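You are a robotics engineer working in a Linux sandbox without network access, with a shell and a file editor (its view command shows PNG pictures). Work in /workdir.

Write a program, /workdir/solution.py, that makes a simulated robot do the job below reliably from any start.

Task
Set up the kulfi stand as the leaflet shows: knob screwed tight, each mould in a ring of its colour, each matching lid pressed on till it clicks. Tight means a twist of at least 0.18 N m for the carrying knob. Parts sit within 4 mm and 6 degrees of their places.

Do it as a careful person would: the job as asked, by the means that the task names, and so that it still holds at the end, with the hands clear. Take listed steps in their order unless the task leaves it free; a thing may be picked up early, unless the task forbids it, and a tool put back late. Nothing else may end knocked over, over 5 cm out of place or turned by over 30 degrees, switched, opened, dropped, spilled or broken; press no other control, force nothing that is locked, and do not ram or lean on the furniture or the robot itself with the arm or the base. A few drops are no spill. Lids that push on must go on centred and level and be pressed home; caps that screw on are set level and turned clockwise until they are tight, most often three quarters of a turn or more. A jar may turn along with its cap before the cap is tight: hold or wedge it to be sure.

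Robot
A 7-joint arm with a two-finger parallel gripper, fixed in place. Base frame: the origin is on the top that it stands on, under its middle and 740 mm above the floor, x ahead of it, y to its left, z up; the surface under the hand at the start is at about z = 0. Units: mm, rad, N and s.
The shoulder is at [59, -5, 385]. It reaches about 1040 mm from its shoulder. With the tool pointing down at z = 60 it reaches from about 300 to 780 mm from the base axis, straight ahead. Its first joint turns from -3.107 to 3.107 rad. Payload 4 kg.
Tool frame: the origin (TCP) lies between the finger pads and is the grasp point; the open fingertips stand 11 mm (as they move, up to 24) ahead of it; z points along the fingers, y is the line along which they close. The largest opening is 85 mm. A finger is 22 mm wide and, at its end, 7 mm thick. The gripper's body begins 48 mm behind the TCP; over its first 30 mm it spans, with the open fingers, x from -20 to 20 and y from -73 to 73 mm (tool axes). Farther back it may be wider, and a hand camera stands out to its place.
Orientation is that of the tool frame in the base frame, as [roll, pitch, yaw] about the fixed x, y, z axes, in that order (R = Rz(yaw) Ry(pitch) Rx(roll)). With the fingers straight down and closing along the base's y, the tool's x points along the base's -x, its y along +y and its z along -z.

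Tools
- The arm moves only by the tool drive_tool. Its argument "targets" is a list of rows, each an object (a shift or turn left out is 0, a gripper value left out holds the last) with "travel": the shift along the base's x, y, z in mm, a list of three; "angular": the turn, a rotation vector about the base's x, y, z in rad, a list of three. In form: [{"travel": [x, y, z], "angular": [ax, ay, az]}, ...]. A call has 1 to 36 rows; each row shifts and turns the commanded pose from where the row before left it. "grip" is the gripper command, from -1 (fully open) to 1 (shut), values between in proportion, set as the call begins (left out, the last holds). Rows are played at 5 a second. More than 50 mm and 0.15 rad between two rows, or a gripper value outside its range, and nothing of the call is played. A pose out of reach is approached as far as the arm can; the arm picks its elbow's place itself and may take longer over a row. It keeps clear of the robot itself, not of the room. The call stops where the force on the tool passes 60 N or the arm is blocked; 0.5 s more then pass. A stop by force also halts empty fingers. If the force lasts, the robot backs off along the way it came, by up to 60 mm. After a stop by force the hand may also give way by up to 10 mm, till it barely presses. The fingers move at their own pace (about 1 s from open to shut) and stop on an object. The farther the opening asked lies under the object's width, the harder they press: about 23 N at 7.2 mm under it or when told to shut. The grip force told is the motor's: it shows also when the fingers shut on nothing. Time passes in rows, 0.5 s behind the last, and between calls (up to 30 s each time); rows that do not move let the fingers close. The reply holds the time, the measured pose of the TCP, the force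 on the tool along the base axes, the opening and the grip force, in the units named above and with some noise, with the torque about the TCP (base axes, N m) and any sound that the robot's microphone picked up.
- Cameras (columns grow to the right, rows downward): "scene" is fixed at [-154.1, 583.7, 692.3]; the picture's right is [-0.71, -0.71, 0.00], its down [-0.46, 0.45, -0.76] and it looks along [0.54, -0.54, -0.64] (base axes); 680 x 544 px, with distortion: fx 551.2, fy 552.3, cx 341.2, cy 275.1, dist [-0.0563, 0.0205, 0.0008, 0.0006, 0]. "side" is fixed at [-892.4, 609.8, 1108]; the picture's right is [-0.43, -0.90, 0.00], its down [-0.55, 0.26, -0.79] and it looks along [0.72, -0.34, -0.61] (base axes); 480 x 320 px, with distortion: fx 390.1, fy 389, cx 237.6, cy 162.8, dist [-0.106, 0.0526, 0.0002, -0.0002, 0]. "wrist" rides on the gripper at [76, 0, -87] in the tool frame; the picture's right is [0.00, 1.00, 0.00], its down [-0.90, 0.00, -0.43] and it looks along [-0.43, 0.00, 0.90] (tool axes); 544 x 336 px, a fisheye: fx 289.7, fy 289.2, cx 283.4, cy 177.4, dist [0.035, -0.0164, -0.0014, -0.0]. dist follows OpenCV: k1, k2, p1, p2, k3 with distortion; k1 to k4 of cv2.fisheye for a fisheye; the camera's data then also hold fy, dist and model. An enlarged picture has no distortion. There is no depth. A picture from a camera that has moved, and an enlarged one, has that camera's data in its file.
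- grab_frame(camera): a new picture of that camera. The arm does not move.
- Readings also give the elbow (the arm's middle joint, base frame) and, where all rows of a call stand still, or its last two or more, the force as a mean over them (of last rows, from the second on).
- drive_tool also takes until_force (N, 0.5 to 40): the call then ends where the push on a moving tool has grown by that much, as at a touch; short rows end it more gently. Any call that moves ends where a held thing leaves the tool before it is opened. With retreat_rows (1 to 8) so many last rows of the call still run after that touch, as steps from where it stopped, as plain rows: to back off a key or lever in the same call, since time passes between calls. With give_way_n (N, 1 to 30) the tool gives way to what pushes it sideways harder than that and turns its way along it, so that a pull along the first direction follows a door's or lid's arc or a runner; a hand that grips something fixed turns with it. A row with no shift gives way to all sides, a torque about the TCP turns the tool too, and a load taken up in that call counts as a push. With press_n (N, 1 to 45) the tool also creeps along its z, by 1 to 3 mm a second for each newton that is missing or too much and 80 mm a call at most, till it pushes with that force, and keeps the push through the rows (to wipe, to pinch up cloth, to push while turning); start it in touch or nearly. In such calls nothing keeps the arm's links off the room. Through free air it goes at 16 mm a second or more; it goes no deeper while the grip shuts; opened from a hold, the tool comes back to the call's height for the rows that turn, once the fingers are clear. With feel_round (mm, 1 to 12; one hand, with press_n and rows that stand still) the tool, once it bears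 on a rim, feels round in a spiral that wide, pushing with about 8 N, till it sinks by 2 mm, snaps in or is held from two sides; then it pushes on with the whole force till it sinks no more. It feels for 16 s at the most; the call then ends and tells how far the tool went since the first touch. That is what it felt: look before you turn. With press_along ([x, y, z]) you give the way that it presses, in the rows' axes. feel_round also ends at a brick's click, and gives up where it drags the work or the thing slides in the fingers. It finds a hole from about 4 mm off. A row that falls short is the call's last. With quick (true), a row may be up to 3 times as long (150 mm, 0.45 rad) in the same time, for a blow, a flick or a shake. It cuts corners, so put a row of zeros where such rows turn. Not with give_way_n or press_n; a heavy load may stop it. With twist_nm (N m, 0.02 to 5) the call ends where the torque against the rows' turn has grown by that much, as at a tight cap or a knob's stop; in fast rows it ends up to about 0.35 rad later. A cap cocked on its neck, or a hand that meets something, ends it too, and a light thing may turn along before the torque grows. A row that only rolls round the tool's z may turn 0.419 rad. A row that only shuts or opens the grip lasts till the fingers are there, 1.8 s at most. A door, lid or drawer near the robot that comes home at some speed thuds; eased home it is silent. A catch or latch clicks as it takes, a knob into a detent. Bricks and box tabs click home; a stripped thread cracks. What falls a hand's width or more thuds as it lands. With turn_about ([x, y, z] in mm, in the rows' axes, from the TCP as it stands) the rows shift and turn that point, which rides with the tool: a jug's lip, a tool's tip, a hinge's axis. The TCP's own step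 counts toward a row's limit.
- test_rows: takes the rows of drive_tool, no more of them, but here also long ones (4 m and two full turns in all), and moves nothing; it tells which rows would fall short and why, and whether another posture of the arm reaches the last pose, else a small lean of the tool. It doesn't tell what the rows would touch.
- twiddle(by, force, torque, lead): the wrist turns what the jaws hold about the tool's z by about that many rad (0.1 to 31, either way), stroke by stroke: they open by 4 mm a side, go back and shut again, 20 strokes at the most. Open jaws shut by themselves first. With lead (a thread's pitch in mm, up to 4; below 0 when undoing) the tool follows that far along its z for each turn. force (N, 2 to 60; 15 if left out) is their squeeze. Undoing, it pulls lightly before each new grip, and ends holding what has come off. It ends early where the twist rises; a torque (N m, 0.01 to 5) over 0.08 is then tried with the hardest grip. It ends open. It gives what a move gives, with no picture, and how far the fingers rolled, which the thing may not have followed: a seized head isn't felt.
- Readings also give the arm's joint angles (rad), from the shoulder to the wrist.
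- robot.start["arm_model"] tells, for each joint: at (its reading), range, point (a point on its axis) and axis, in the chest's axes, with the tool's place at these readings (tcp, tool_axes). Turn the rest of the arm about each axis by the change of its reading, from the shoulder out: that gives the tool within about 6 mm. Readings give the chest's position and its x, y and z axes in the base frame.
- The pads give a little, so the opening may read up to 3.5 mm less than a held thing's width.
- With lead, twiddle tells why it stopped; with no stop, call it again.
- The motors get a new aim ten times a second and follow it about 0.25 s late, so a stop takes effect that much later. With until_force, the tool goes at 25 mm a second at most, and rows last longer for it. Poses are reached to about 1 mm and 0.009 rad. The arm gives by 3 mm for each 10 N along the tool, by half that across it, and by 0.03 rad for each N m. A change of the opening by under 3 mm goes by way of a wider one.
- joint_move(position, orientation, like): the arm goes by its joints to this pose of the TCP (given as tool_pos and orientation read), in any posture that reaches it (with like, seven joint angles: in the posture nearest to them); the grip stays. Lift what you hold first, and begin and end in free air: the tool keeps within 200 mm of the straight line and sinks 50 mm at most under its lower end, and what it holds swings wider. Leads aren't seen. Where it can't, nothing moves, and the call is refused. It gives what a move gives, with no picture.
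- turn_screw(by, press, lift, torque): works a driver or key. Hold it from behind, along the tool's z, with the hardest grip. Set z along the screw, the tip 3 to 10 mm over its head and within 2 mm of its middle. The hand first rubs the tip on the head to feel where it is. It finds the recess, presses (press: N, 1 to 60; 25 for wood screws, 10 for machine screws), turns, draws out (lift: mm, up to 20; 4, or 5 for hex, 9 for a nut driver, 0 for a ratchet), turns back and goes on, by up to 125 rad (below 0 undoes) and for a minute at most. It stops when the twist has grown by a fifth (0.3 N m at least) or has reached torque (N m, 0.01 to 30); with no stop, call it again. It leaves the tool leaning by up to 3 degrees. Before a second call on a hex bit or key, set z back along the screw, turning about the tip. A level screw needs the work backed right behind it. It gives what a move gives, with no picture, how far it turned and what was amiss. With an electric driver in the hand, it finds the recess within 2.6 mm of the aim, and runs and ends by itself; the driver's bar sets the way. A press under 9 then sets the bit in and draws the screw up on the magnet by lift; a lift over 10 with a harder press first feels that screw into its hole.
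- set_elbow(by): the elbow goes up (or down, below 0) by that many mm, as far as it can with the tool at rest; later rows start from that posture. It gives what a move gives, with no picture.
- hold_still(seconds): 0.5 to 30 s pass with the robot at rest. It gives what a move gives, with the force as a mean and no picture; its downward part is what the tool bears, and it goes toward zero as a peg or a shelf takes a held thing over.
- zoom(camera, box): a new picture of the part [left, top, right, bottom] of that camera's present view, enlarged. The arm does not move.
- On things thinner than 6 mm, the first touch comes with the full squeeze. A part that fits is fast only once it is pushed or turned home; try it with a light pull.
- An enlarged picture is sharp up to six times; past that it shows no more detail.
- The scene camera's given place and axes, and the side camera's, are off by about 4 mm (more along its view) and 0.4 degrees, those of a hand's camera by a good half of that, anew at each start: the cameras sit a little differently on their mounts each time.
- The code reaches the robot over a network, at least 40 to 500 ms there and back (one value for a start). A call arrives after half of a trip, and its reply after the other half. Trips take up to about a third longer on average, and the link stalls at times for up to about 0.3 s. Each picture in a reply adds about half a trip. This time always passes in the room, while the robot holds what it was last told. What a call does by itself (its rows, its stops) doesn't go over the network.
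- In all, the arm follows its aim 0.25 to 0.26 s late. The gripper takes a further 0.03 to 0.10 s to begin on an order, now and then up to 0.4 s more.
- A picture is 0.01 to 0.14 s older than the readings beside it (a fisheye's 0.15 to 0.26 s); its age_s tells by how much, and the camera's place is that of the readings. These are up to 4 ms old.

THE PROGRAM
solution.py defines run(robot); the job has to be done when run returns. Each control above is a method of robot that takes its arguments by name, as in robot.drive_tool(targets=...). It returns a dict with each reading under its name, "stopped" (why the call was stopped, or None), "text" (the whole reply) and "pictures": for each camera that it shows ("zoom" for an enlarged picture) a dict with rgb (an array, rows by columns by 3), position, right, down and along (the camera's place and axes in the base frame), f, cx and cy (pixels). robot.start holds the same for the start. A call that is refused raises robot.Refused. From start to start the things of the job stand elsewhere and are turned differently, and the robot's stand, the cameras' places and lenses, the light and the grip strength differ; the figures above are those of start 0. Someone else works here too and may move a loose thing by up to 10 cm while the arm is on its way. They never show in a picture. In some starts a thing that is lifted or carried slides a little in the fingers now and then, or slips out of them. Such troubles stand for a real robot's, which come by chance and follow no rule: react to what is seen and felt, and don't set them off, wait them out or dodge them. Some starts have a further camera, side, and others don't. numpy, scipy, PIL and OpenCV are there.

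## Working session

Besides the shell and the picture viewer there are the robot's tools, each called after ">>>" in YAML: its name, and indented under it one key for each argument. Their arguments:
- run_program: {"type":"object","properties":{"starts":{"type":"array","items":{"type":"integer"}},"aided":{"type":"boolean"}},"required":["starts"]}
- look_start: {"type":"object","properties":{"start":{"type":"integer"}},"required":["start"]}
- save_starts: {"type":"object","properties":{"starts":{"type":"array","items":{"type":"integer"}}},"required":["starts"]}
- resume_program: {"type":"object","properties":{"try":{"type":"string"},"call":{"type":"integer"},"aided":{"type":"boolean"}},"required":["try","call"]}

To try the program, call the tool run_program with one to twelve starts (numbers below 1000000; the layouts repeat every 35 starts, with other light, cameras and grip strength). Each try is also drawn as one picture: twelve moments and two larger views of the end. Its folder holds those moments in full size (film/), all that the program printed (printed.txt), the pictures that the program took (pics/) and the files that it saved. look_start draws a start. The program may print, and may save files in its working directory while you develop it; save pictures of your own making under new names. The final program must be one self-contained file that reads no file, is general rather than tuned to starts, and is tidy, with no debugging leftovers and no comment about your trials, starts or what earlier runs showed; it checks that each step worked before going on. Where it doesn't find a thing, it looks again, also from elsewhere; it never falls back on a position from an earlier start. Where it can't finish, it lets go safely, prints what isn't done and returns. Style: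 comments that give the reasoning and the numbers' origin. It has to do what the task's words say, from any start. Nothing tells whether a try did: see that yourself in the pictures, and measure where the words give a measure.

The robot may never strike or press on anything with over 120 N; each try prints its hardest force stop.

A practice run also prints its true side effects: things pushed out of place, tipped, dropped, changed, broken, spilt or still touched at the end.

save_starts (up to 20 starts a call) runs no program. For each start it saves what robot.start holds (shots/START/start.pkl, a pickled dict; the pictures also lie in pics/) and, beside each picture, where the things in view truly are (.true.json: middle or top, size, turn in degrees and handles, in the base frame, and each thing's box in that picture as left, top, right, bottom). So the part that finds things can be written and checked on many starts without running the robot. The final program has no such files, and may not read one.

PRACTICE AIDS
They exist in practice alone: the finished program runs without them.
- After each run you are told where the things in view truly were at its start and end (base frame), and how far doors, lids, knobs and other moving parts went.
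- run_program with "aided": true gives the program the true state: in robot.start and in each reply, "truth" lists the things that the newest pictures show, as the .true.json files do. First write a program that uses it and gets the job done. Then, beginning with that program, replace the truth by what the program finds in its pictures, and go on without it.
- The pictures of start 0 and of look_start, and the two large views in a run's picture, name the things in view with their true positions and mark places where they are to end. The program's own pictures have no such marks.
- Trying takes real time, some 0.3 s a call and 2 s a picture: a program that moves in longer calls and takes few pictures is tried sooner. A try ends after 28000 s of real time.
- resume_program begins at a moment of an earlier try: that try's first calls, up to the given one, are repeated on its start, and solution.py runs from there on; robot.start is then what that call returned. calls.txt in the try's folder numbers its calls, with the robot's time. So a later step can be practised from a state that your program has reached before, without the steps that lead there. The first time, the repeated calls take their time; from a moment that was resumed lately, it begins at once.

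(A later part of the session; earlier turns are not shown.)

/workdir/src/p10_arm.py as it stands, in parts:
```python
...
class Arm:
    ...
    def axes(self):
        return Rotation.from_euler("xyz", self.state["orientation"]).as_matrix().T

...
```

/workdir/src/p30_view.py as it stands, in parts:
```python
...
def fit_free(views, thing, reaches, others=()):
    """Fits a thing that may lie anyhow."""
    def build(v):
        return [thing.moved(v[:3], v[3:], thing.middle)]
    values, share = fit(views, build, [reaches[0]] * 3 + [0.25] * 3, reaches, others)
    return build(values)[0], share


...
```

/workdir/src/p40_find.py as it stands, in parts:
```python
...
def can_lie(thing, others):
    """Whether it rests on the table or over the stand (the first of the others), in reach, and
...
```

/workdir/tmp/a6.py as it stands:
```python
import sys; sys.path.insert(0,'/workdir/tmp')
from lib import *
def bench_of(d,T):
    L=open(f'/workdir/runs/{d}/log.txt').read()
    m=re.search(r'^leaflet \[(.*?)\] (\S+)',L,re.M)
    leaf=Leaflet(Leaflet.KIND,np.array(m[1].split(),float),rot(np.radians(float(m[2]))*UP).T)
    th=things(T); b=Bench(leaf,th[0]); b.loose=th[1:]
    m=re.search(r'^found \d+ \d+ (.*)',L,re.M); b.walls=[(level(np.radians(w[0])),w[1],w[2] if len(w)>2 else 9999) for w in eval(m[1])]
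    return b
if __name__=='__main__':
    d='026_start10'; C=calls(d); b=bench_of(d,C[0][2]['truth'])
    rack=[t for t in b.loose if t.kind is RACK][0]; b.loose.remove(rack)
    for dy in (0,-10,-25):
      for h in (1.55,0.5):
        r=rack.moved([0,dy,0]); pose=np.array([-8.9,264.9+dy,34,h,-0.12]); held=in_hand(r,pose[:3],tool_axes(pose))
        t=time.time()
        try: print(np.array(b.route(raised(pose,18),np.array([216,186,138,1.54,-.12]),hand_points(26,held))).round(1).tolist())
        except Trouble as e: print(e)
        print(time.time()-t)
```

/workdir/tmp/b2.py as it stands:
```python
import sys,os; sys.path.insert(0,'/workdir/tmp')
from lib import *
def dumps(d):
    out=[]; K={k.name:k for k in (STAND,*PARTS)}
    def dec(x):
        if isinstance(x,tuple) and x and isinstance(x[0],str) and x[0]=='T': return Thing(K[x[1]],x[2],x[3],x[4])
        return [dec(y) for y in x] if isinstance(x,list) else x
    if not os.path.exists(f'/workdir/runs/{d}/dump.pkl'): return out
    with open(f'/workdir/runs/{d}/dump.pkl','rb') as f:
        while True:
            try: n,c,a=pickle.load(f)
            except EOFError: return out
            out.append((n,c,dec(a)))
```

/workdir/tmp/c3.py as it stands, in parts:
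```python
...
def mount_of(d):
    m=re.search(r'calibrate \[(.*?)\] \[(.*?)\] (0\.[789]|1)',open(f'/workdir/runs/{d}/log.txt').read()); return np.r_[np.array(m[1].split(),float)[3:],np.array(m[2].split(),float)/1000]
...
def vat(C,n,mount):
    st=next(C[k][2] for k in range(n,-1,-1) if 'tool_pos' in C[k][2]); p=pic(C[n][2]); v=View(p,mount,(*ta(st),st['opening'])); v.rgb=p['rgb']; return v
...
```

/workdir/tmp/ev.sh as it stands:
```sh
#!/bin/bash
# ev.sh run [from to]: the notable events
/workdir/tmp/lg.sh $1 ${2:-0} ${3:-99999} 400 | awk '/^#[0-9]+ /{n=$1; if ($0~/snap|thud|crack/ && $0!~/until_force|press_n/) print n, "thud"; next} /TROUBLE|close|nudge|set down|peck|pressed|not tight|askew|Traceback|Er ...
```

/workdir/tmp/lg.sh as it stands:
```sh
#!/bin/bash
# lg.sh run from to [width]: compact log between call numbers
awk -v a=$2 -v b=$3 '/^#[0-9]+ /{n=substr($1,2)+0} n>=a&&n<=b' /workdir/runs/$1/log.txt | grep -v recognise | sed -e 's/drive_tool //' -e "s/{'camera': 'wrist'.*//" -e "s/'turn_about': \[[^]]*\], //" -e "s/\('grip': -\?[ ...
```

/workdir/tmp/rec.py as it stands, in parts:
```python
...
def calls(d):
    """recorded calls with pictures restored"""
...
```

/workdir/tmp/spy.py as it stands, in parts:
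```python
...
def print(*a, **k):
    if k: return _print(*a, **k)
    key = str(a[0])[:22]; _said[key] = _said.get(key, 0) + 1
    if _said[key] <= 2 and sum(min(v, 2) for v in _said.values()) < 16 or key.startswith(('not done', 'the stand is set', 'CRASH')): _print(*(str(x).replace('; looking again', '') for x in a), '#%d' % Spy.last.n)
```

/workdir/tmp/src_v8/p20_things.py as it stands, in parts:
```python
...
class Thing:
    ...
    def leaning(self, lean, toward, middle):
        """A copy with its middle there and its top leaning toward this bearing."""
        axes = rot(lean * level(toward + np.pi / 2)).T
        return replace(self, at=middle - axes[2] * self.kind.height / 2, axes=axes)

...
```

View /workdir/tmp/v.png

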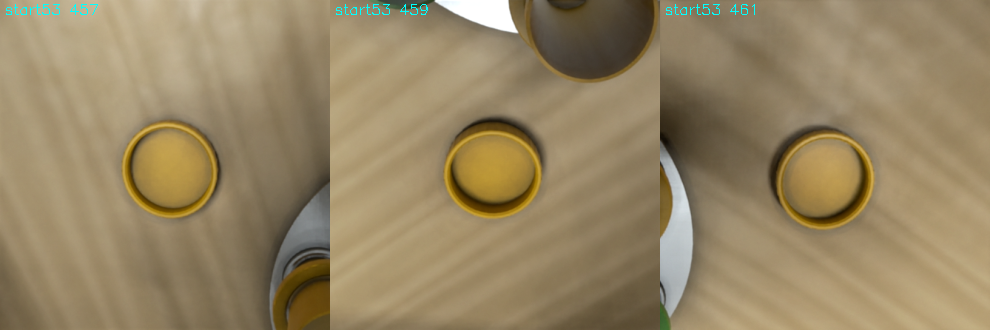

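```bash
cd /workdir && tmp/lg.sh 038_start53 593 636 170 | grep -v -E "^#[0-9]+ \{(n|grip)|stand \[|zoom|grab_frame"; grep -h "pressed" runs/03*/log.txt | tr '\n' ';'; cd tmp; cat > d4.py <<'E'
from c3 import *
from b2 import dumps
d='038_start53'; C=calls(d); M=mount_of(d); V=[vat(C,n,M) for n in (457,459,461)]
part,spot,others,places=[a for _,c,a in dumps(d) if c<457][-1]
for ax in (1,-1):
  for reaches in ((9,5,3),(3,1.5,1),(2,1.5,1)):
    for dx in (0,3):
      g=part.leaning(0 if ax>0 else np.pi,0,np.array([244.+dx,25-dx/2,6.5])); f,s=fit_free(V,g,reaches,others); print(ax,reaches,dx,f.middle,f.axes[2],'%.2f'%s,can_lie(f,others),'%.1f'%f.lowest)
E
timeout 100 python3 d4.py
```

```text
   fitted pink lid [0.28 1.33 1.4 ] [-0.01  0.  ] 0.83 err [-1.0, -0.4, 0.9]
   done pink lid clicked True truth ([-1.0, -0.4, 0.9], {centre: [381.0, -39.0, 84.0], yaw: -137.0, tilt: 0, foot_top_z: [77.0, 90.0]})
pick yellow lid [244.71  24.28   0.  ] merit -4.0 [248.01  21.75  26.26   2.49   0.24   0.  ]
   seen yellow lid [242.01  24.93   0.  ] shift 2.8 err [-2.0, -0.1, -0.5]
#598 {until_force: 6, n: 5, d: [-3.6, 2.4, -85.8]} t 1351.1 [244.9, 23.7, 40.3] F [-0.8, -0.1, 0.6] Mz -0.01 w 64.6  
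#600 {until_force: 6, n: 1, d: [0.1, 0.1, -14.4]} t 1353.4 [244.7, 21.8, 26.3] F [0.3, 0.6, 0.2] Mz 0.01 w 64.6  
place yellow lid [335.82   5.2   77.  ] merit 9.8 [334.85   1.27 103.3    1.33   0.24   0.  ]
   held yellow lid moved [-2.68  0.25 -0.84] axis [0.21 0.   0.08] 0.91 err [0.4, 0.5, 0.4]
   fitted yellow mould [ 0.02 -0.01 -0.  ] [0. 0.] 0.82 err [0.2, -0.3, -0.0]
place yellow lid [336.37   4.59  77.  ] merit 5.9 [335.31  -2.39 102.18   1.46   0.46   0.  ]
   held yellow lid moved [-0.29 -1.07 -0.14] axis [ 0.01 -0.    0.  ] 0.88 err [-0.8, 0.1, 0.3]
   fitted yellow mould [-0.01 -0.   -0.  ] [ 0. -0.] 0.72 err [-0.4, -0.3, -0.0]
#607 {until_force: 6, n: 7, d: [3.5, 24.3, -55.9]} t 1370.2 [336.3, -3.2, 115.9] F [-0.2, -0.4, 2.6] Mz -0.03 w 45.2  
#609 {until_force: 4, n: 1, d: [0.0, 0.0, -19.3]} t 1372.4 [335.7, -3.0, 112.6] F [0.8, -0.6, -0.8] Mz 0.01 w 45.2 stopped in row 1: the force on the tool changed by as m
   feel at 10.5
#610 {press_n: 10, feel_round: 4, press_along: [0, 0, -1], n: 3, } t 1389.8 [335.7, -2.6, 111.1] F [-2.0, 1.3, 9.8] Mz 0.0 w 45.2  {the tool went since the first touch: [
   inserted 9.0 
TROUBLE the yellow lid did not go home
#611 {until_force: 10, n: 3, d: [0.0, 0.0, 68.9]} t 1393.3 [336.2, -4.7, 178.5] F [0.3, 0.0, -0.7] Mz 0.01 w 45.2  
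place yellow lid [335.72   4.54  77.  ] merit -3.0 [340.62   9.48 102.14  -2.47   0.47   0.  ]
   held yellow lid moved [-4.45  0.72  4.24] axis [ 0.03 -0.    0.02] 0.98 err [0.6, 0.5, -6.8]
   fitted yellow mould [ 0.05  0.01 -0.  ] [-0.    0.01] 0.76 err [-0.5, -0.1, -0.0]
#615 {until_force: 6, n: 7, d: [-19.8, -16.9, -49.0]} t 1408.1 [341.3, 7.5, 121.2] F [-0.2, -0.4, -0.4] Mz 0.0 w 45.2  
#621 {until_force: 4, n: 1, d: [0.0, 0.0, -18.5]} t 1414.2 [341.5, 9.2, 111.3] F [-0.9, 0.1, 1.0] Mz 0.0 w 45.2 stopped in row 1: the force on the tool changed by as much
   feel at 3.6
#622 {press_n: 10, feel_round: 4, press_along: [0, 0, -1], n: 3, } t 1431.6 [343.2, 9.3, 110.6] F [-1.4, 1.8, 9.8] Mz -0.04 w 45.0  {the tool went since the first touch: 
#623 {until_force: 15, n: 1, d: [0.0, 0.0, -8.0]} t 1433.0 [343.5, 8.5, 110.0] F [-0.8, -0.7, 1.6] Mz 0.0 w 45.0 stopped in row 1: the force on the tool changed by as muc
   inserted 2.3 
   fitted yellow lid [0.37 0.06 0.09] [0. 0.] 1.00 err [0.6, 1.0, -10.4]
   done yellow lid clicked False truth ([0.6, 1.0, -10.4], {centre: [337.0, 4.0, 94.0], yaw: -65.0, tilt: 180, foot_top_z: [87.0, 100.0]})
#630 set_elbow {by: 300} t 1448.1 [464.5, 8.3, 299.3] F [1.0, 0.2, -0.5] Mz 0.01 w 0.0  {out of reach, approached as far as the arm can: row 1}
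#631 joint_move {position: [464.5, 8.3, 299.3], orientation: [3.138, -0.449, 0.018], like: [0.017655822823622203, 0.2, 0, 2.25, 0, 0.25, 0]} t 1458.3 [464.7, 8.7, 298.9] 
#634 {until_force: 25, n: 1, d: [0.0, 0.0, -24.0]} t 1465.9 [338.7, 4.6, 113.2] F [0.1, -0.5, 4.0] Mz -0.01 w 0.0 stopped in row 1: the force on the tool changed by as mu
   pressed -1.0363520850167305 
   pressed 3.4636479149832695 ;   pressed -1.0363520850167305 ;1 (9, 5, 3) 0 [243.99  26.44   0.76] [-0.13 -0.31  0.94] 0.57 False -13.1
1 (9, 5, 3) 3 [242.83  26.75  -1.32] [ 0.22 -0.2   0.95] 0.43 False -14.4
1 (3, 1.5, 1) 0 [244.08  25.42   5.78] [0.04 0.   1.  ] 0.66 True -1.5
1 (3, 1.5, 1) 3 [243.66  24.71   3.3 ] [ 0.3  -0.    0.95] 0.71 False -9.9
1 (2, 1.5, 1) 0 [244.14  24.83   7.55] [0.06 0.05 1.  ] 0.74 True -0.6
1 (2, 1.5, 1) 3 [246.53  23.88   6.  ] [0.08 0.03 1.  ] 0.56 True -2.5
-1 (9, 5, 3) 0 [243.98  26.35   3.74] [ 0.07  0.16 -0.99] 0.51 False -6.4
-1 (9, 5, 3) 3 [243.65  25.47   0.64] [-0.14  0.16 -0.98] 0.48 False -10.5
-1 (3, 1.5, 1) 0 [243.78  24.64   5.67] [ 0.01 -0.02 -1.  ] 0.89 True -1.3
-1 (3, 1.5, 1) 3 [245.18  24.05   3.17] [ 0.02  0.06 -1.  ] 0.63 False -4.7
-1 (2, 1.5, 1) 0 [243.78  24.63   5.67] [ 0.01 -0.02 -1.  ] 0.89 True -1.3
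-1 (2, 1.5, 1) 3 [246.33  23.69   5.67] [ 0.02 -0.02 -1.  ] 0.54 True -1.4
```

```bash
cd /workdir && sed -i 's/TROUBLE|close|nudge/TROUBLE|close|pull out|nudge/' tmp/ev.sh && W=165 tmp/ev.sh 038_start42 40 830 | cut -c1-165 | awk '!(/ thud/)' | head -64
```

```text
#41 ! INJECTED DROP of white spacer at [429.4, -25.8, 155.1]
#55 close [399.01 35. 12. ] ([397.71, 35.08, 11.36]), [-0.96, -0.27, 0.02]), 0.86, ([-0.3, 0.1, -0.6], {centre: [398.0, 35.0, 12.0], tilt: 90, 
#55 pick white spacer [415.03 39. 12. ] merit -72. [383. 25. 39. -2. -0. -0.45]
#60 ! the white spacer is not between the fingers
#75 close [403.03 43. 12. ] ([403.39, 43.69, 10.73]), [-1. , 0.09, -0.01]), 0.79, ([0.4, 0.7, -1.3], {centre: [403.0, 43.0, 12.0], tilt: 90, 
#75 pick white spacer [421.31 42. 12.25] merit -93. [390. 40. 35. -0. 0. 0. ]
#82 set down white spacer -1.5707963267948966 6 [566. -64. 12. ] 23. [566. -95. 43. 1. 0. 0. ]
#99 close [559.5 -83. 12. ] ([561.06, -83.43, 11. ]), [-0.04, -1. , 0.04]), 0.87, ([0.1, -0.4, -0.4], {centre: [561.0, -83.0, 12.0], tilt: 90, 
#99 pick white spacer [561.8 -65. 11.99] merit -19. [ 560. -102. 27. -1. -0. 0. ]
#105 set down white spacer 0.0 6 [ 660. -130. 0. ] 2. [ 659. -116. 44. -1. 0. 0. ]
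#123 close [ 658.76 -128. 18. ] ([ 659.14, -129.65, 17.93]), [-0.01, 0.01, 1. ]), 0.81, ([0.1, 0.3, -0.1], {centre: [659.0, -130.0, 18.0], tilt: 0, 
#155 ! INJECTED DROP of rack at [432.9, -83.8, 156.7]
#170 close [431.46 -84. 58. ] ([431.42, -84.64, 57.57]), [0., 0., 1.]), 0.75, ([0.4, 0.4, -0.4, -0.4], {centre: [431.0, -85.0, 58.0], tilt: 0, 
#300 ! INJECTED DROP of pink mould at [373.2, -63.3, 185.9]
#314 close [456.42 121. 16.44] ([455. , 122.64, 16.53]), [ 0.16, -0.98, 0. ]), 0.67, ([0.2, -0.4, -0.5], {centre: [455.0, 123.0, 17.0], tilt: 85, 
#314 pick pink mould [448.92 161. 12.94] merit -26. [461. 83. 27. -1. -0. 0. ]
#320 set down pink mould 0.0 6 [ 315. -184. 0. ] -14. [ 315. -176. 85. -1. 1. 0. ]
#338 close [ 312.7 -184. 40. ] ([ 312.66, -183.57, 39. ]), [ 0., -0., 1.]), 0.81, ([0.7, 0.4, -0.4], {centre: [312.0, -184.0, 40.0], tilt: 0, 
#425 ! INJECTED DROP of pink lid at [452.6, -48.7, 172.4]
#439 close [458.98 -57. 79. ] ([455.83, -58.52, 68.08]), [ 0.48, -0.73, -0.48]), 0.75, ([0.8, 0.5, -0.9], {centre: [455.0, -59.0, 69.0], tilt: 119, 
#451 ! INJECTED DROP of pink lid at [445.7, -165.8, 165.4]
#465 close [ 462.12 -203. 6. ] ([ 460.91, -203.44, 5.33]), [-0.01, -0. , -1. ]), 0.90, ([-0.1, 0.6, -1.7], {centre: [461.0, -204.0, 7.0], tilt: 180, 
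#465 pick pink lid [ 460.95 -203. 13.17] merit -126. [ 460. -214. 26. -1. -0. 0. ]
#472 set down pink lid 1.0 24 [ 449. -275. 19.35] -38. [ 441. -290. 46. 1. 1. 0. ]
#492 close [ 496.2 -231. 6.5] ([ 494.04, -229.76, 5.23]), [ 0. , -0.01, -1. ]), 0.88, ([0.0, 0.2, -1.8], {centre: [494.0, -230.0, 7.0], tilt: 180, 
#492 pick pink lid [ 494.04 -229. 13.26] merit -125. [ 505. -227. 26. 0. -0. 0. ]
#499 set down pink lid 1.0 24 [ 478. -246. 19.35] -37. [ 461. -248. 46. 0. 1. 0. ]
#519 close [ 530.98 -228. 6. ] ([ 529.93, -228.19, 5.26]), [ 0.02, -0.02, -1. ]), 0.88, ([-0.1, -0.2, -1.7], {centre: [530.0, -228.0, 7.0], tilt: 180, 
#519 pick pink lid [ 529.78 -228. 13.64] merit -125. [ 538. -220. 26. 0. -0. 0. ]
#525 set down pink lid 1.0 24 [ 599. -167. 19.35] -36. [ 586. -179. 46. 0. 1. 0. ]
#544 close [ 637.82 -132. 6. ] ([ 637.14, -131.73, 5.48]), [ 0.01, -0.01, -1. ]), 0.89, ([0.1, 0.3, -1.5], {centre: [637.0, -132.0, 7.0], tilt: 180, 
#544 pick pink lid [ 637.1 -131. 13.28] merit -125. [ 636. -120. 26. 1. -0. 0. ]
#550 set down pink lid 1.5707963267948966 6 [ 594. -161. 23. ] 0. [ 591. -175. 41. 1. 0. 0. ]
#569 close [ 596.23 -155. 23. ] ([ 595.75, -154.56, 22.43]), [ 0.17, 0.99, -0. ]), 0.84, ([0.8, 0.4, -0.6], {centre: [595.0, -155.0, 23.0], tilt: 90, 
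#569 pick pink lid [ 594.68 -160. 23.02] merit -15. [ 597. -142. 36. 1. -0. 0. ]
#575 set down pink lid 0.0 6 [ 594. -161. 0. ] 0. [ 591. -174. 24. 1. 0. 0. ]
#593 close [ 594.22 -162. 6. ] ([ 594.46, -162.47, 6.54]), [-0.01, 0. , 1. ]), 0.95, ([0.5, 0.5, -0.5], {centre: [594.0, -163.0, 7.0], tilt: 0, 
#669 ! the yellow lid is not to be seen in its place
#684 close [493.56 -69. 83. ] ([494.52, -69.82, 86.37]), [ 0.14, -0.09, 0.99]), 0.89, ([0.5, 0.2, -0.6], {centre: [494.0, -70.0, 87.0], tilt: 10, 
#684 pick yellow lid [493.58 -69. 79.97] merit -3. [498. -76. 102. 2. 0. 0. ]
#684 pull out yellow lid [494.52 -69. 86.37] [ 0. -0. 0.99] merit 7. [497. -71. 103. 0. -0. 0.15] 46.0
#690 set down yellow lid -0.0 6 [ 640. -188. 0. ] 27. [ 641. -188. 29. 0. -0. 0. ]
#707 close [ 642.45 -186. 6. ] ([ 641.97, -187.56, 6.69]), [-0.01, -0.01, 1. ]), 0.95, ([-0.0, 0.4, -0.3], {centre: [642.0, -188.0, 7.0], tilt: 0, 
#742 ! INJECTED DROP of yellow lid at [485.4, -58.6, 165.3]
#757 close [500.3 6. 6. ] ([495.75, 5.93, 5.59]), [ 0. , -0.01, -1. ]), 0.86, ([-0.2, -0.1, -1.4], {centre: [496.0, 6.0, 7.0], tilt: 180, 
#757 pick yellow lid [495.74 5. 13.13] merit -136. [501. 11. 26. 0. -0. 0. ]
#764 set down yellow lid 1.5707963267948966 6 [ 497. -315. 23. ] -12. [ 488. -325. 38. 0. 1. 0. ]
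#783 close [ 497.92 -304. 23. ] ([ 499.04, -305.99, 21.45]), [ 0.69, 0.72, -0.01]), 0.79, ([0.0, 0.0, -1.6], {centre: [499.0, -306.0, 23.0], tilt: 90, 
#783 pick yellow lid [ 494.56 -310. 23.12] merit -15. [ 507. -297. 36. 0. -0. 0. ]
#790 set down yellow lid 0.0 6 [ 573. -195. 0. ] 0. [ 565. -204. 24. 0. 0. 0. ]
#809 close [ 573.08 -196. 6. ] ([ 573.16, -196.49, 6.57]), [-0.01, 0.01, 1. ]), 0.95, ([0.2, 0.5, -0.4], {centre: [573.0, -197.0, 7.0], tilt: 0, 
#827 ! the yellow lid is not to be seen in its place
```

```bash
cd /workdir && W=165 tmp/ev.sh 038_start52 495 700 | awk '!(/ thud/)' | head -34; echo; tmp/ev.sh 038_start55 40 75; tmp/lg.sh 038_start55 56 58 200 | grep -E "pull|nudge|pick"; echo; tmp/ev.sh 038_start47 430 480
```

```text
#502 ! INJECTED DROP of green lid at [433.4, -80.5, 169.4]
#518 close [458.48 -94. 61. ] ([458.53, -94. , 67.59]), [ 0.34, -0.85, -0. ]), 0.75, ([0.5, -1.2, 0.6], {centre: [458.0, -93.0, 67.0], tilt: 114, 
#590 ! INJECTED DROP of green lid at [463.3, -151.9, 151.6]
#604 close [ 461.09 -173. 6. ] ([ 462.16, -172. , 5.99]), [ 0. , -0.02, -1. ]), 0.81, ([0.2, -0.4, -1.0], {centre: [462.0, -172.0, 7.0], tilt: 180, 
#604 pick green lid [ 462.13 -172. 13. ] merit -125. [ 460. -183. 26. -1. -0. 0. ]
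#604 pull out green lid [ 462.16 -172. 6. ] [ 0. -0. -1. ] merit -inf [ 462. -172. 21. 1. 0. -0. ] 46.0
#604 nudge green lid [ 462.16 -172. 6. ] [[ 505.46, -174.34, 30.68, 1.72, 0. , 0. ]), [ 450.46, -174.34, 30.68, 1.72, 0. , 0. ])]
#621 close [ 420.13 -172. 6. ] ([ 420.04, -172.16, 5.95]), [-0.03, 0.05, -1. ]), 0.84, ([0.0, -1.2, -1.0], {centre: [420.0, -171.0, 7.0], tilt: 180, 
#621 pick green lid [ 420.24 -172. 14.33] merit -130. [ 417. -183. 26. -1. -0. 0. ]
#627 set down green lid 1.5707963267948966 6 [ 624. -185. 23. ] -1. [ 628. -173. 40. -1. 0. 0. ]
#644 close [ 614.72 -226. 6. ] ([ 614.15, -224.64, 6.28]), [ 0.02, 0.04, -1. ]), 0.86, ([0.1, -0.6, -0.7], {centre: [614.0, -224.0, 7.0], tilt: 180, 
#644 pick green lid [ 614. -224.87 13.92] merit -127. [ 606. -232. 26. -2. -0. 0. ]
#651 set down green lid 1.5707963267948966 6 [ 471. -287. 23. ] -1. [ 479. -277. 40. -2. 0. 0. ]
#670 close [ 443.65 -313. 6. ] ([ 444.93, -312.42, 6.09]), [-0.04, 0.06, -1. ]), 0.85, ([-0.1, -0.4, -0.9], {centre: [445.0, -312.0, 7.0], tilt: 180, 
#670 pick green lid [ 445.17 -312. 14.48] merit -125. [ 435. -319. 26. -2. -0. 0. ]
#676 set down green lid 1.0 24 [ 559. -315. 19.35] -37. [ 563. -299. 46. -1. 1. 0. ]
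#695 close [ 524.5 -365. 6. ] ([ 524.12, -364.66, 6.11]), [ 0.03, 0.05, -1. ]), 0.86, ([0.1, -0.7, -0.9], {centre: [524.0, -364.0, 7.0], tilt: 180, 
#695 pick green lid [ 523.95 -364. 14. ] merit -128. [ 514. -370. 26. -2. -0. 0. ]

#43 ! INJECTED DROP of white spacer at [584.2, -115.8, 130.1]
#57 close [631.95 -52. 12. ] ([631.79, -51.48, 11.14]), [ 0.93, -0.38, 0.01]), 0.79, ([-0.2, 0.5, -0.9], {centre: [632.0, -52.0, 12.0], tilt: 90, 
#57 pick white spacer [615.13 -44. 12. ] merit -inf None
#57 pull out white spacer [631.79 -51. 12.16] [ 0. -0. 0.01] merit -inf [634. -52. 27. 2. -0. -0. ] 24.0
#57 nudge white spacer [631.79 -51. 12.16] None
#57 ! there is no room to grip the white spacer
#71 close [631.13 -54. 12. ] ([631.78, -51.73, 11. ]), [ 0.93, -0.38, 0.01]), 0.87, ([-0.2, 0.3, -0.5], {centre: [632.0, -52.0, 12.0], tilt: 90, 
#71 pick white spacer [615.1 -44. 12. ] merit -inf None
#71 pull out white spacer [631.78 -51. 12.19] [ 0. -0. 0.01] merit -inf [634. -52. 27. 2. -0. -0. ] 24.0
#71 nudge white spacer [631.78 -51. 12.19] None
#71 ! there is no room to grip the white spacer
pick white spacer [615.13 -44.66  12.  ] merit -inf None
pull out white spacer [631.79 -51.48  12.16] [ 0.93 -0.38  0.01] merit -inf [634.35 -52.52  27.24   2.75  -0.6   -0.  ] 24.0
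nudge white spacer [631.79 -51.48  12.16] None

#432 ! INJECTED DROP of green lid at [426.8, 249.3, 166.3]
#446 close [453.21 242. 37. ] ([452.17, 239.45, 26.43]), [-0.79, 0. , 0.08]), 0.45, ([-186.8, 71.5, 19.4], {centre: [639.0, 168.0, 7.0], tilt: 0, 
#452 close [429.21 224. 37. ] ([417.13, 232. , 24.63]), [ 0.71, 0. , -0.01]), 0.48, ([-151.9, 171.9, 17.6], {centre: [569.0, 61.0, 7.0], tilt: 0, 
#458 close [409.21 240. 49. ] ([413.26, 236.63, 27.98]), [0. , 0.72, 0.01]), 0.43, ([-155.7, 175.6, 21.0], {centre: [569.0, 61.0, 7.0], tilt: 0, 
#458 ! the green lid is not near [427. 248.]
#472 close [426.17 257. 23. ] ([427. , 264.19, 31.43]), [-0.39, 0.83, -0. ]), 0.48, ([-223.0, -7.8, 24.4], {centre: [650.0, 272.0, 7.0], tilt: 0, 
#472 ! the green lid is not near [360. 137.]
```

```bash
cd /workdir && wc -l src/*.py && cat build.sh && ls tmp | head -80
```

```text
    66 src/p00_head.py
   151 src/p10_arm.py
   167 src/p20_things.py
   193 src/p30_view.py
   365 src/p40_find.py
   201 src/p50_bench.py
   824 src/p60_job.py
  1967 total
#!/bin/bash
# build.sh dev ['{"mould":.5}'] | final
cd /workdir
if [ "$1" = final ]; then cat src/p*.py | grep -v '  # dev$' > solution.py; else cat src/p*.py tmp/spy.py | sed "s/^DROP = {}/DROP = ${2:-{\}}/" > solution.py; fi
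python3 -m py_compile solution.py && wc -l solution.py
a.png
a1.py
a10.py
a11.py
a12.py
a13.py
a14.py
a15.py
a16.py
a17.py
a18.py
a19.py
a2.py
a20.py
a21.py
a22.py
a23.py
a24.py
a25.py
a26.py
a27.py
a28.py
a29.py
a3.py
a30.py
a31.py
a32.py
a33.py
a4.py
a5.py
a6.py
a7.py
a8.py
a9.py
b.png
b1.py
b2.py
b3.py
b4.py
b5.py
b6.py
b7.py
b8.py
b9.py
c1.py
c10.py
c11.py
c12.py
c13.py
c14.py
c15.py
c16.py
c17.py
c18.py
c19.py
c2.py
c3.py
c4.py
c5.py
c6.py
c7.py
c8.py
c9.py
d1.py
d2.py
d3.py
d4.py
devlib.py
e1.py
e2.py
e3.py
e4.py
e5.py
ed.py
ev.sh
exp.py
exp_flip.py
found_031_start5_396.pkl
found_033_start12_191.pkl
found_033_start12_352.pkl
```

```bash
cd /workdir && cat src/p60_job.py | head -400
```

```text
# ---------------------------------------------------------------- the job

APPROACH = 18    # how much wider than a part the fingers open to take it
SNUG = 2         # and for how much there must be room on the stand, where the neighbours give a little
HOVER = 125      # the TCP's height for a look at a part: the fingertips clear the moulds
PITCH = 1.25     # the knob sinks 7.5 mm in its six turns
TIGHT = 0.24     # N m: the 0.18 asked for, with room for the reading's noise
HOME = 2         # how high a mould may feel to stand: on its seat's rim it would be 4 mm, less the arm's give
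TRIES = 3        # how often a part is taken to the stand with one grip
TURNS = (0, -0.04, 0.04)    # a fit can catch the wrong one of a seat's edges, this far round the stand
TABLE = ((-200, -800), (1050, 800))    # the part of the table that the arm can reach
# Distances and bearings of spots that cover it, each for 300 mm round.
SEARCH_SPOTS = ((330, 0), (330, -1.1), (330, 1.1), (680, -0.3), (680, 0.3), (680, -0.9), (680, 0.9))


def lookout(ahead, spin, tilt=0.0):
    """A pose on an arc that is always free: nearer than the hand starts, higher than the leaflet,
    and ending short of the robot's mast."""
    ahead = np.clip(ahead, -1.7, 1.7)
    return poses_at(SHOULDER * [1, 1, 0] + 390 * level(ahead) + 330 * UP, ahead + spin, tilt)


class Job:
    def __init__(self, robot):
        self.robot, self.arm = robot, Arm(robot)
        self.bench, self.room, self.mount = None, None, np.zeros(6)
        scene = robot.start["pictures"]["scene"]    # the fixed camera is aimed at the middle of the work
        self.aim = bearing(scene["position"] - scene["along"] * scene["position"][2] / scene["along"][2] - SHOULDER)
        self.homes = []         # where the things stood at first,
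        self.seen = []          # and they, at each place on the table where they have been seen
        self.ring_colours = []
        self.held = None        # the part in the hand, in the tool frame,
        self.tries = 0          # how often it was taken to the stand,
        self.regripped = False  # and whether it has had to be set down
        self.lost = []          # parts that may not be where they were last seen,
        self.searches = 0       # how often the first of them was looked for,
        self.refuted = []       # and where it only seemed to be
        self.tight = False
        self.inspections = 3    # how often at most the moulds are still to be inspected
        self.upset = False      # whether the last step went wrong
        self.stand_lost = False

    # ---- moving

    def move(self, goal):
        arm, start = self.arm, self.arm.pose
        if self.bench:
            arm.follow(self.bench.route(start, goal, arm.state["opening"], self.held))
        else:
            # Nothing is known of the table yet, so it goes up and along the free arc.
            ends = np.array([start, goal])
            ahead = bearing(ends[:, :3] - SHOULDER)
            arc = np.linspace(*np.stack([ahead, ends[:, 3] - ahead], 1), 2 + int(np.ptp(ahead) / 0.5))
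            self.rise(300)
            arm.follow([*(lookout(*stop) for stop in arc[1:-1]), goal])
        arm.raise_elbow()

    def unwind(self):
        """Takes the plain posture. With the upper arm upright and the hand in line with the forearm,
        the joints can turn over without swinging the hand far. The robot does this only with an
        empty hand. Returns whether the hand has moved."""
        arm, ahead = self.arm, float(np.clip(bearing(self.arm.tcp - SHOULDER), -0.9, 0.9))
        if self.held or not arm.twisted:
            return False
        self.move(shifted(lookout(ahead, 0, 0.45), 15 * level(ahead) - 30 * UP))
        with suppress(self.robot.Refused):    # the twisted posture serves too, only less well
            arm.state = self.robot.joint_move(position=arm.state["tool_pos"], orientation=arm.state["orientation"],
                                              like=[ahead, 0.2, 0, 2.25, 0, 0.25, 0])
        return True

    def travel(self, goal):
        self.move(goal)
        if self.unwind():
            self.move(goal)

    def rise(self, z):
        """Straight up until the TCP is at least this high."""
        pose = self.arm.pose
        if pose[2] < z - 1:
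            self.arm.follow([raised(pose, z - pose[2])])

    def side(self):
        """On which side of the arm the camera is: 1 or -1."""
        return np.copysign(1, self.arm.pose[3] - bearing(self.arm.tcp - SHOULDER))

    def go_round(self, spot, z):
        """Takes the camera to three sides of a spot in turn, or as near as reach and room allow."""
        ahead, side = bearing(spot - SHOULDER), self.side()
        for spin, higher in ((1.9 * side, 20), (0, -20), (-1.9 * side, 0)):
            over = poses_at(np.linspace([*spot[:2], z + higher], [*spot[:2], 330], 5), ahead + spin)
            poses = np.linspace(over, lookout(ahead, spin), 25).reshape(-1, 6)
            poses = poses[np.argsort(norm(poses - over[0]))]
            gaps = self.bench.clearance(poses, hand_points(self.arm.state["opening"], self.held))
            self.travel(next(iter(poses[(posture(poses)[2] > 0.15) & (gaps > 16)]), poses[-1]))
            yield

    # ---- looking

    def picture(self, things=(), margin=22):
        """A picture of the hand's camera; enlarged to just hold these things, if any are given."""
        arm = self.arm
        if things:
            position, axes = arm.tcp + CAMERA @ arm.axes, CAMERA_AXES @ arm.axes
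            lens = View(dict(self.robot.start["pictures"]["wrist"], position=position,
                             right=axes[0], down=axes[1], along=axes[2]))
            pixels = lens.project(np.concatenate([t.world(t.edges(position)[0]) for t in things]))
            low = np.clip(pixels.min(0) - margin, 0, lens.size - 60)
            box = np.r_[low, np.clip(pixels.max(0) + margin, low + 60, lens.size)].astype(int).tolist()
            picture = self.robot.zoom(camera="wrist", box=box)["pictures"]["zoom"]
        else:
            picture = self.robot.grab_frame(camera="wrist")["pictures"]["wrist"]
        view = View(picture, self.mount, (arm.tcp, arm.axes, arm.state["opening"]))
        if self.bench:
            view.blank(self.bench.leaflet.corners())    # its drawings look like parts
        return view

    def sweep(self):
        """Pictures along the free arc, there and back with the camera on either side of the hand,
        where its wide angle spans the table."""
        side, views = self.side(), []
        there = side * np.linspace(0.8, -0.8, 5)
        for offsets, spin in ((there, side), ((there[1:] + there[:-1])[::-1] / 2, -side)):
            for offset in offsets:
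                self.travel(lookout(self.aim + offset, spin * np.pi / 2))
                views.append(self.picture())
        return views

    def survey(self):
        """Finds the leaflet, the stand, the parts and the walls."""
        self.bench = None
        self.unwind()
        views = self.sweep()
        self.room = Plan(views, (-400, -1000), (1200, 1000), 4)
        leaflet = find_leaflet(self.room)
        for view in views:
            view.remount(self.mount)
            view.blank(leaflet.corners())
        stands = self.room.candidates(STAND)
        if not stands:
            raise Trouble("the stand was not found")
        bench = self.bench = Bench(leaflet, stands[0][1])
        # Until the camera is calibrated, pictures from different sides disagree; so only the best one is used.
        rim = bench.stand.world(STAND.face[0][:, 0])
        self.locate_stand([max(views, key=lambda view: view.sees(rim).mean() / norm(view.eye - rim).mean())], lost=True)
        log('leaflet', leaflet.at, np.degrees(leaflet.turn), 'stand', self.bench.stand.at)  # dev
        views = views + self.calibrate()
        for view in views:
            view.remount(self.mount)
        found = find_parts(Plan(views, *TABLE, 2), PARTS, bench.built)
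        # The kit lies together; what looks like a part away from the rest is likely someone else's.
        middle = np.median([thing.at for thing in [bench.stand, *found]], 0)
        ranked = sorted(found, key=lambda thing: norm(thing.at - middle) / 400 - found[thing])
        for kind in PARTS:
            for colour in kind.colours:
                parts = [thing for thing in ranked if thing.kind is kind and thing.colour == colour]
                parts += [Thing(kind, middle, colour=colour) for _ in range(kind.count)]
                for part in parts[:kind.count // len(kind.colours)]:
                    # One that fewer than three pictures bear out is looked for from closer by.
                    (bench.loose if found.get(part, 0) > 1.05 else self.lost).append(part)
        self.homes = [thing.at for thing in bench.things()]
        self.note(*bench.things())
        log('found', len(found), len(self.bench.loose), [(int(np.degrees(bearing(n))), int(d), min(h, 9999)) for n, d, h in self.bench.walls]); report(self)  # dev

    def note(self, *things):
        """Where a thing has been seen there is table, so the walls are beyond it."""
        self.seen += map(replace, things)
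        self.bench.walls = find_walls(self.room, self.bench.leaflet, self.seen)

    def calibrate(self):
        """The camera sits a few mm off on its mount. Seen from three sides the stand must come out
        at one spot, which gives the error. Returns wide pictures from those three poses."""
        for _ in range(3):
            wide, close, spots = [], [], []
            for _ in self.go_round(self.bench.stand.at, 170):
                wide.append(self.picture())
                self.locate_stand(wide[-1:])
                close.append(self.picture([self.bench.stand]))
                spots.append(self.bench.stand.at)
            stand = replace(self.bench.stand, at=np.mean(spots, 0))

            def attempt(turn):
                def build(v):
                    return [stand.moved([v[0], v[1], 0], (turn + v[2]) * UP)]
                values, share = fit(close, build, [8, 8, 0.1, *MOUNT_ERROR], (20, 10, 6, 3, 1.5, 1, 0.7), remount=True)
                log('   calibrate?', values[:6], values[6:] * 1000, share)  # dev
                return share, values[3:], build(values)

            share, mount, built = best_of(map(attempt, TURNS))
            log('calibrate', np.r_[0, 0, 0, mount[:3]], mount[3:] * 1000, share, truth(self, built[0]))  # dev
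            if share > 0.75:    # less, and it was moved between the pictures
                self.mount, self.bench.built = mount, built
                return wide
        raise Trouble("the camera could not be calibrated")

    def load(self):
        """What the hand holds, in the base frame, as a list."""
        return [carried(self.held, self.arm.tcp, self.arm.axes)] if self.held else []

    def fit_stand(self, views, shift=np.zeros(3), turns=TURNS, reaches=(6, 3, 1.5, 1), play=0):
        """Fits the stand with all that is on it, from each of these turns; with `play`, it is turned
        by about that against the rest. Returns the share of edges matched and the things."""
        built = self.bench.built
        unknown = () if self.mount.any() else MOUNT_ERROR    # until the camera is calibrated

        def attempt(turn):
            def build(v):
                return [t.moved(shift + [v[0], v[1], 0], (turn + v[2] + play * (1 + v[3]) * (t.kind is STAND)) * UP,
                                built[0].at) for t in built]
            values, share = fit(views, build, [8, 8, 0.1, 1.5, *unknown], reaches, self.bench.loose + self.load(), bool(unknown))
            return share, build(values)
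        return best_of(map(attempt, turns))

    def locate_stand(self, views, lost=False):
        """Finds the stand where it was, or else wherever someone has put it."""
        share, built = self.fit_stand(views)
        if lost or share < 0.45:
            at = self.bench.stand.at
            spots = [at] + [t.at for _, t in Plan(views, at[:2] - 240, at[:2] + 240, 2).candidates(STAND)[:2]]
            views = sorted(views, key=lambda view: norm(view.eye - at))[:3]
            spots = [self.fit_stand(views, spot - at, [0], (6, 3))[1][0].at for spot in spots]
            share, built = best_of(self.fit_stand(views, spot - at, np.arange(-15, 15) * SIXTH / 30, (2, 1))
                                   for spot in spots)
        log('   stand', built[0].at, '%.1f %.2f' % (np.degrees(built[0].turn), share), 'truth', truth(self, built[0]))  # dev
        self.stand_lost = share < 0.38
        if self.stand_lost:
            raise Trouble("the stand is not to be seen")
        self.bench.built = built

    def check_stand(self, views):
        """Brings the stand up to date, if any of these pictures shows it from near by."""
        stand = self.bench.stand
        views = [view for view in views if view.sees(stand.world(STAND.face[0][:, 0])).mean() > 0.7
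                 and norm((view.hand[0] - stand.at)[:2]) < 220]
        if views:
            self.locate_stand(views)

    def notice(self, part):
        """Looks round under the hand and brings the standing parts there up to date.
        Returns whether this part is among them."""
        view, bench = self.picture(), self.bench
        middle = self.arm.tcp[:2]
        self.check_stand([view])
        standing = [thing for thing in bench.loose if thing.standing]
        found = find_parts(Plan([view], middle - 200, middle + 200, 1.5), {thing.kind for thing in standing},
                           [thing for thing in bench.things() if thing not in standing])
        pairs = [(norm(new.at - old.at), new, old) for new in found for old in standing
                 if new.kind is old.kind and new.colour == old.colour]
        seen = []
        for distance, new, old in sorted(pairs, key=lambda pair: pair[0]):
            # Someone may have moved it by 100 mm, but to believe that takes a clear sight of it.
            clear = found[new] > 0.55 and view.sees(new.world(new.edges(view.eye)[0])).mean() > 0.8
            if distance < (130 if clear else 6) and new not in seen and old not in seen:
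                log('   seen', new, new.at, 'shift %.1f' % distance, 'err', truth(self, new))  # dev
                old.at, old.axes = new.at, new.axes
                seen += [new, old]
                if distance > 20:
                    self.note(old)
        if part not in seen:
            # Glare or the hand's shadow can take a part's colour; where it was, its edges will do.
            new, share = fit_standing([view], part, (4, 2.5, 1.5, 1.2), bench.things(part))
            log('   by edges', new.at - part.at, share)  # dev
            if share < 0.5 or norm(new.at - part.at) > 8:
                return False
            part.at, part.axes = new.at, new.axes
        return True

    def lose(self, part):
        (self.bench.loose if part in self.bench.loose else self.bench.built).remove(part)
        self.lost.append(part)

    def search(self, part):
        """Looks for a lost part round where it was, each further time at another spot of the table,
        and tries the best guesses from close by."""
        spots = [SHOULDER * [1, 1, 0] + far * level(self.aim + offset) for far, offset in SEARCH_SPOTS]
        spots = [part.at, *sorted(spots, key=lambda spot: norm(spot - part.at))]
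        spot = spots[self.searches % len(spots)]
        if spot is spots[0]:
            self.refuted = []
        self.searches += 1
        self.rise(HOVER)
        self.arm.grip(OPEN)
        views = [self.picture() for _ in self.go_round(spot, 240)]
        self.check_stand(views)
        others = self.bench.things()
        dump('search', part, spot, others, self.places(part))  # dev
        guesses = [goal for goal in self.places(part) if fit_free(views, goal, (3, 1.5), others)[1] > 0.6]
        guesses += find_strayed(Plan(views, spot[:2] - 330, spot[:2] + 330, 2), part, others)
        log('search', part, spot)  # dev
        for _ in range(3):
            guesses = [g for g in guesses if all(norm((g.middle - wrong)[:2]) > 20 for wrong in self.refuted)]
            if not guesses:
                break
            middle = guesses[0].middle
            views = [self.picture(guesses[:1], margin=50) for _ in self.go_round(middle, 160 + middle[2] / 2)]
            near = [guess for guess in guesses if norm((guess.middle - middle)[:2]) < 20]
            found, share = best_guess(views, near[:20] + lies(near[0]), others)
            log('   close', middle, found and (found.middle, found.axes[2], '%.2f' % share, truth(self, found, True)))  # dev
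            if share > 0.62:    # a false guess among the stand's many edges gets up to 0.55
                self.lost.remove(part)
                self.searches = 0
                return self.regain(found, views)
            self.refuted.append(middle)
        raise Trouble(f"the {part} is not near {spot[:2].round()}")

    def regain(self, part, views):
        """Takes up a part that has been found again, in its place or loose."""
        kind = part.kind
        for goal in self.places(part):
            # A lid that has slid over its mould's rim stands up to 7 mm proud until it clicks.
            if norm((part.at - goal.at) / [3, 3, 7 if kind is LID else 3]) < 1 and part.axes[2, 2] > 0.997 \
                    and (kind is not RACK or abs(wrap(part.turn - goal.turn, SIXTH)) < 0.07):
                return self.accept(goal, views, clicked=False)
        if abs(part.lowest) < 4:
            part = part.moved(-part.lowest * UP)    # it rests on the table
        if part.standing:
            part = Thing(kind, part.middle * [1, 1, 0], rot(part.turn * UP).T, part.colour)
            part = fit_standing(views, part, (2, 1), self.bench.things())[0]
        self.bench.loose.append(part)
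        self.note(part)

    def measure_held(self, view):
        """Finds how the part sits in the fingers. A poor fit is believed only after a new grip."""
        arm, (thing,) = self.arm, self.load()
        found, share = fit_held(view, thing)
        log('   held', found, 'moved', (found.at - thing.at) @ arm.axes.T, 'axis', found.axes[2] @ arm.axes.T - self.held.axes[2], '%.2f' % share, 'err', truth(self, found))  # dev
        # A lid has so few edges that those of the stand behind it can make up 0.7 of them.
        if share < (0.45 if self.regripped else 0.8 if thing.kind is LID else 0.58):
            raise Trouble(f"the {thing} is not to be made out in the hand")
        self.held = replace(found, at=(found.at - arm.tcp) @ arm.axes.T, axes=found.axes @ arm.axes.T)

    def measure_fitted(self, views, part, rise):
        """Fits a part on the stand, free to lean and to stand proud by about `rise`. None if it is not there."""
        def build(v):
            return [part.moved(v[:3], [v[3], v[4], 0])]
        play = 0.04 if part.kind is MOULD else 0.015    # a mould can rock in its ring
        others = [thing for thing in self.bench.things(part) if thing.kind is not RACK]
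        values, share = fit(views, build, [0.8, 0.8, rise, play, play], (3, 2, 1.5, 1, 0.7), others + self.load())
        log('   fitted', part, values[:3], values[3:], '%.2f' % share, 'err', truth(self, build(values)[0]))  # dev
        # A bare mould's rim can pass for 0.55 of a lid's edges.
        return build(values)[0] if share > (0.62 if part.kind is LID else 0.4) and norm(values[:3] / [4, 4, 6]) < 1 else None

    # ---- picking up

    def places(self, part):
        """Where the part may go on the stand."""
        stand, kind, built = self.bench.stand, part.kind, self.bench.built
        if kind is MOULD:
            # Seat and ring each leave it about 2 mm, and the rack may be turned a little against the stand.
            spots = np.mean([t.world(RINGS) for t in built if t.kind in (STAND, RACK)], 0)
            spots = [spot for spot, colour in zip(spots, self.ring_colours) if colour == part.colour]
        elif kind is LID:
            spots = [t.world(UP * MOULD.height) for t in built if t.kind is MOULD and t.colour == part.colour]
        else:
            spots = [stand.at]
        return [Thing(kind, raised(spot, kind.seat - spot[2]), stand.axes, part.colour) for spot in spots
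                if not any(t.kind is kind and norm((t.at - spot)[:2]) < 20 for t in built)]

    def best_place(self, held, heading):
        """The merit, the pose and the goal of the best way to put a held part on the stand."""
        options = [(-np.inf, None, None)]
        for goal in self.places(held):
            poses = placings(held, goal)
            # The knob is turned about its own axis, which must be about the tool's.
            if abs(poses[0, 4]) < (0.15 if held.kind is KNOB else 0.75):
                options.append((*self.bench.best(poses, held.kind.width + SNUG, heading), goal))
        return best_of(options)

    def best_grip(self, part):
        """The merit and the pose of the best grip on a loose part. One that does not also serve for
        putting it on the stand comes second, for the part has to be set down and gripped anew;
        one from which it cannot even be stood upright comes last."""
        best, banks = (-np.inf, None), [0] if part.kind in (RACK, LID) else BANKS    # those two are too flat
        # Banked fingers tip the part as they shut, so they are the last resort.
        for cost, tilt, bank in sorted((slant_cost(t, b) + 30 * (b != 0), t, b) for t, b in product(TILTS, banks)):
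            if best[0] > 22 - cost:
                break
            merit, pose = self.bench.best(grips(part, tilt, bank), part.kind.width + APPROACH, self.arm.pose[3], part)
            merit -= 30 * (bank != 0)
            if merit > best[0] and part.distance(pose[:3] + BODY @ tool_axes(pose)).min() > 3:
                held = in_hand(part, pose[:3], tool_axes(pose))
                needed = upright_tilt(held.axes[2])
                merit += np.clip(self.best_place(held, pose[3])[0] - 18, -22, 0) - 70 * max(abs(needed - 0.1) - 0.75, 0)
                best = best_of([best, (merit, pose)])
        return best

    def pick(self, part):
        """Looks at the part from just above, where it must still be, and then takes it.
        One that does not stand has only just been searched out."""
        arm, bench, kind = self.arm, self.bench, part.kind
        on_stand = norm((part.middle - bench.stand.at)[:2]) < STAND.radius + 25
        for _ in range(4):
            merit, pose = self.best_grip(part)
            log('pick', part, part.at, 'merit %.1f' % merit, pose)  # dev
            if kind is not RACK and not part.standing and (on_stand or merit == -np.inf):
                return self.pull_out(part)
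            if merit == -np.inf:
                return self.nudge(part)
            arm.grip(kind.width + APPROACH)
            bench.failed.append(pose)    # until it has worked
```

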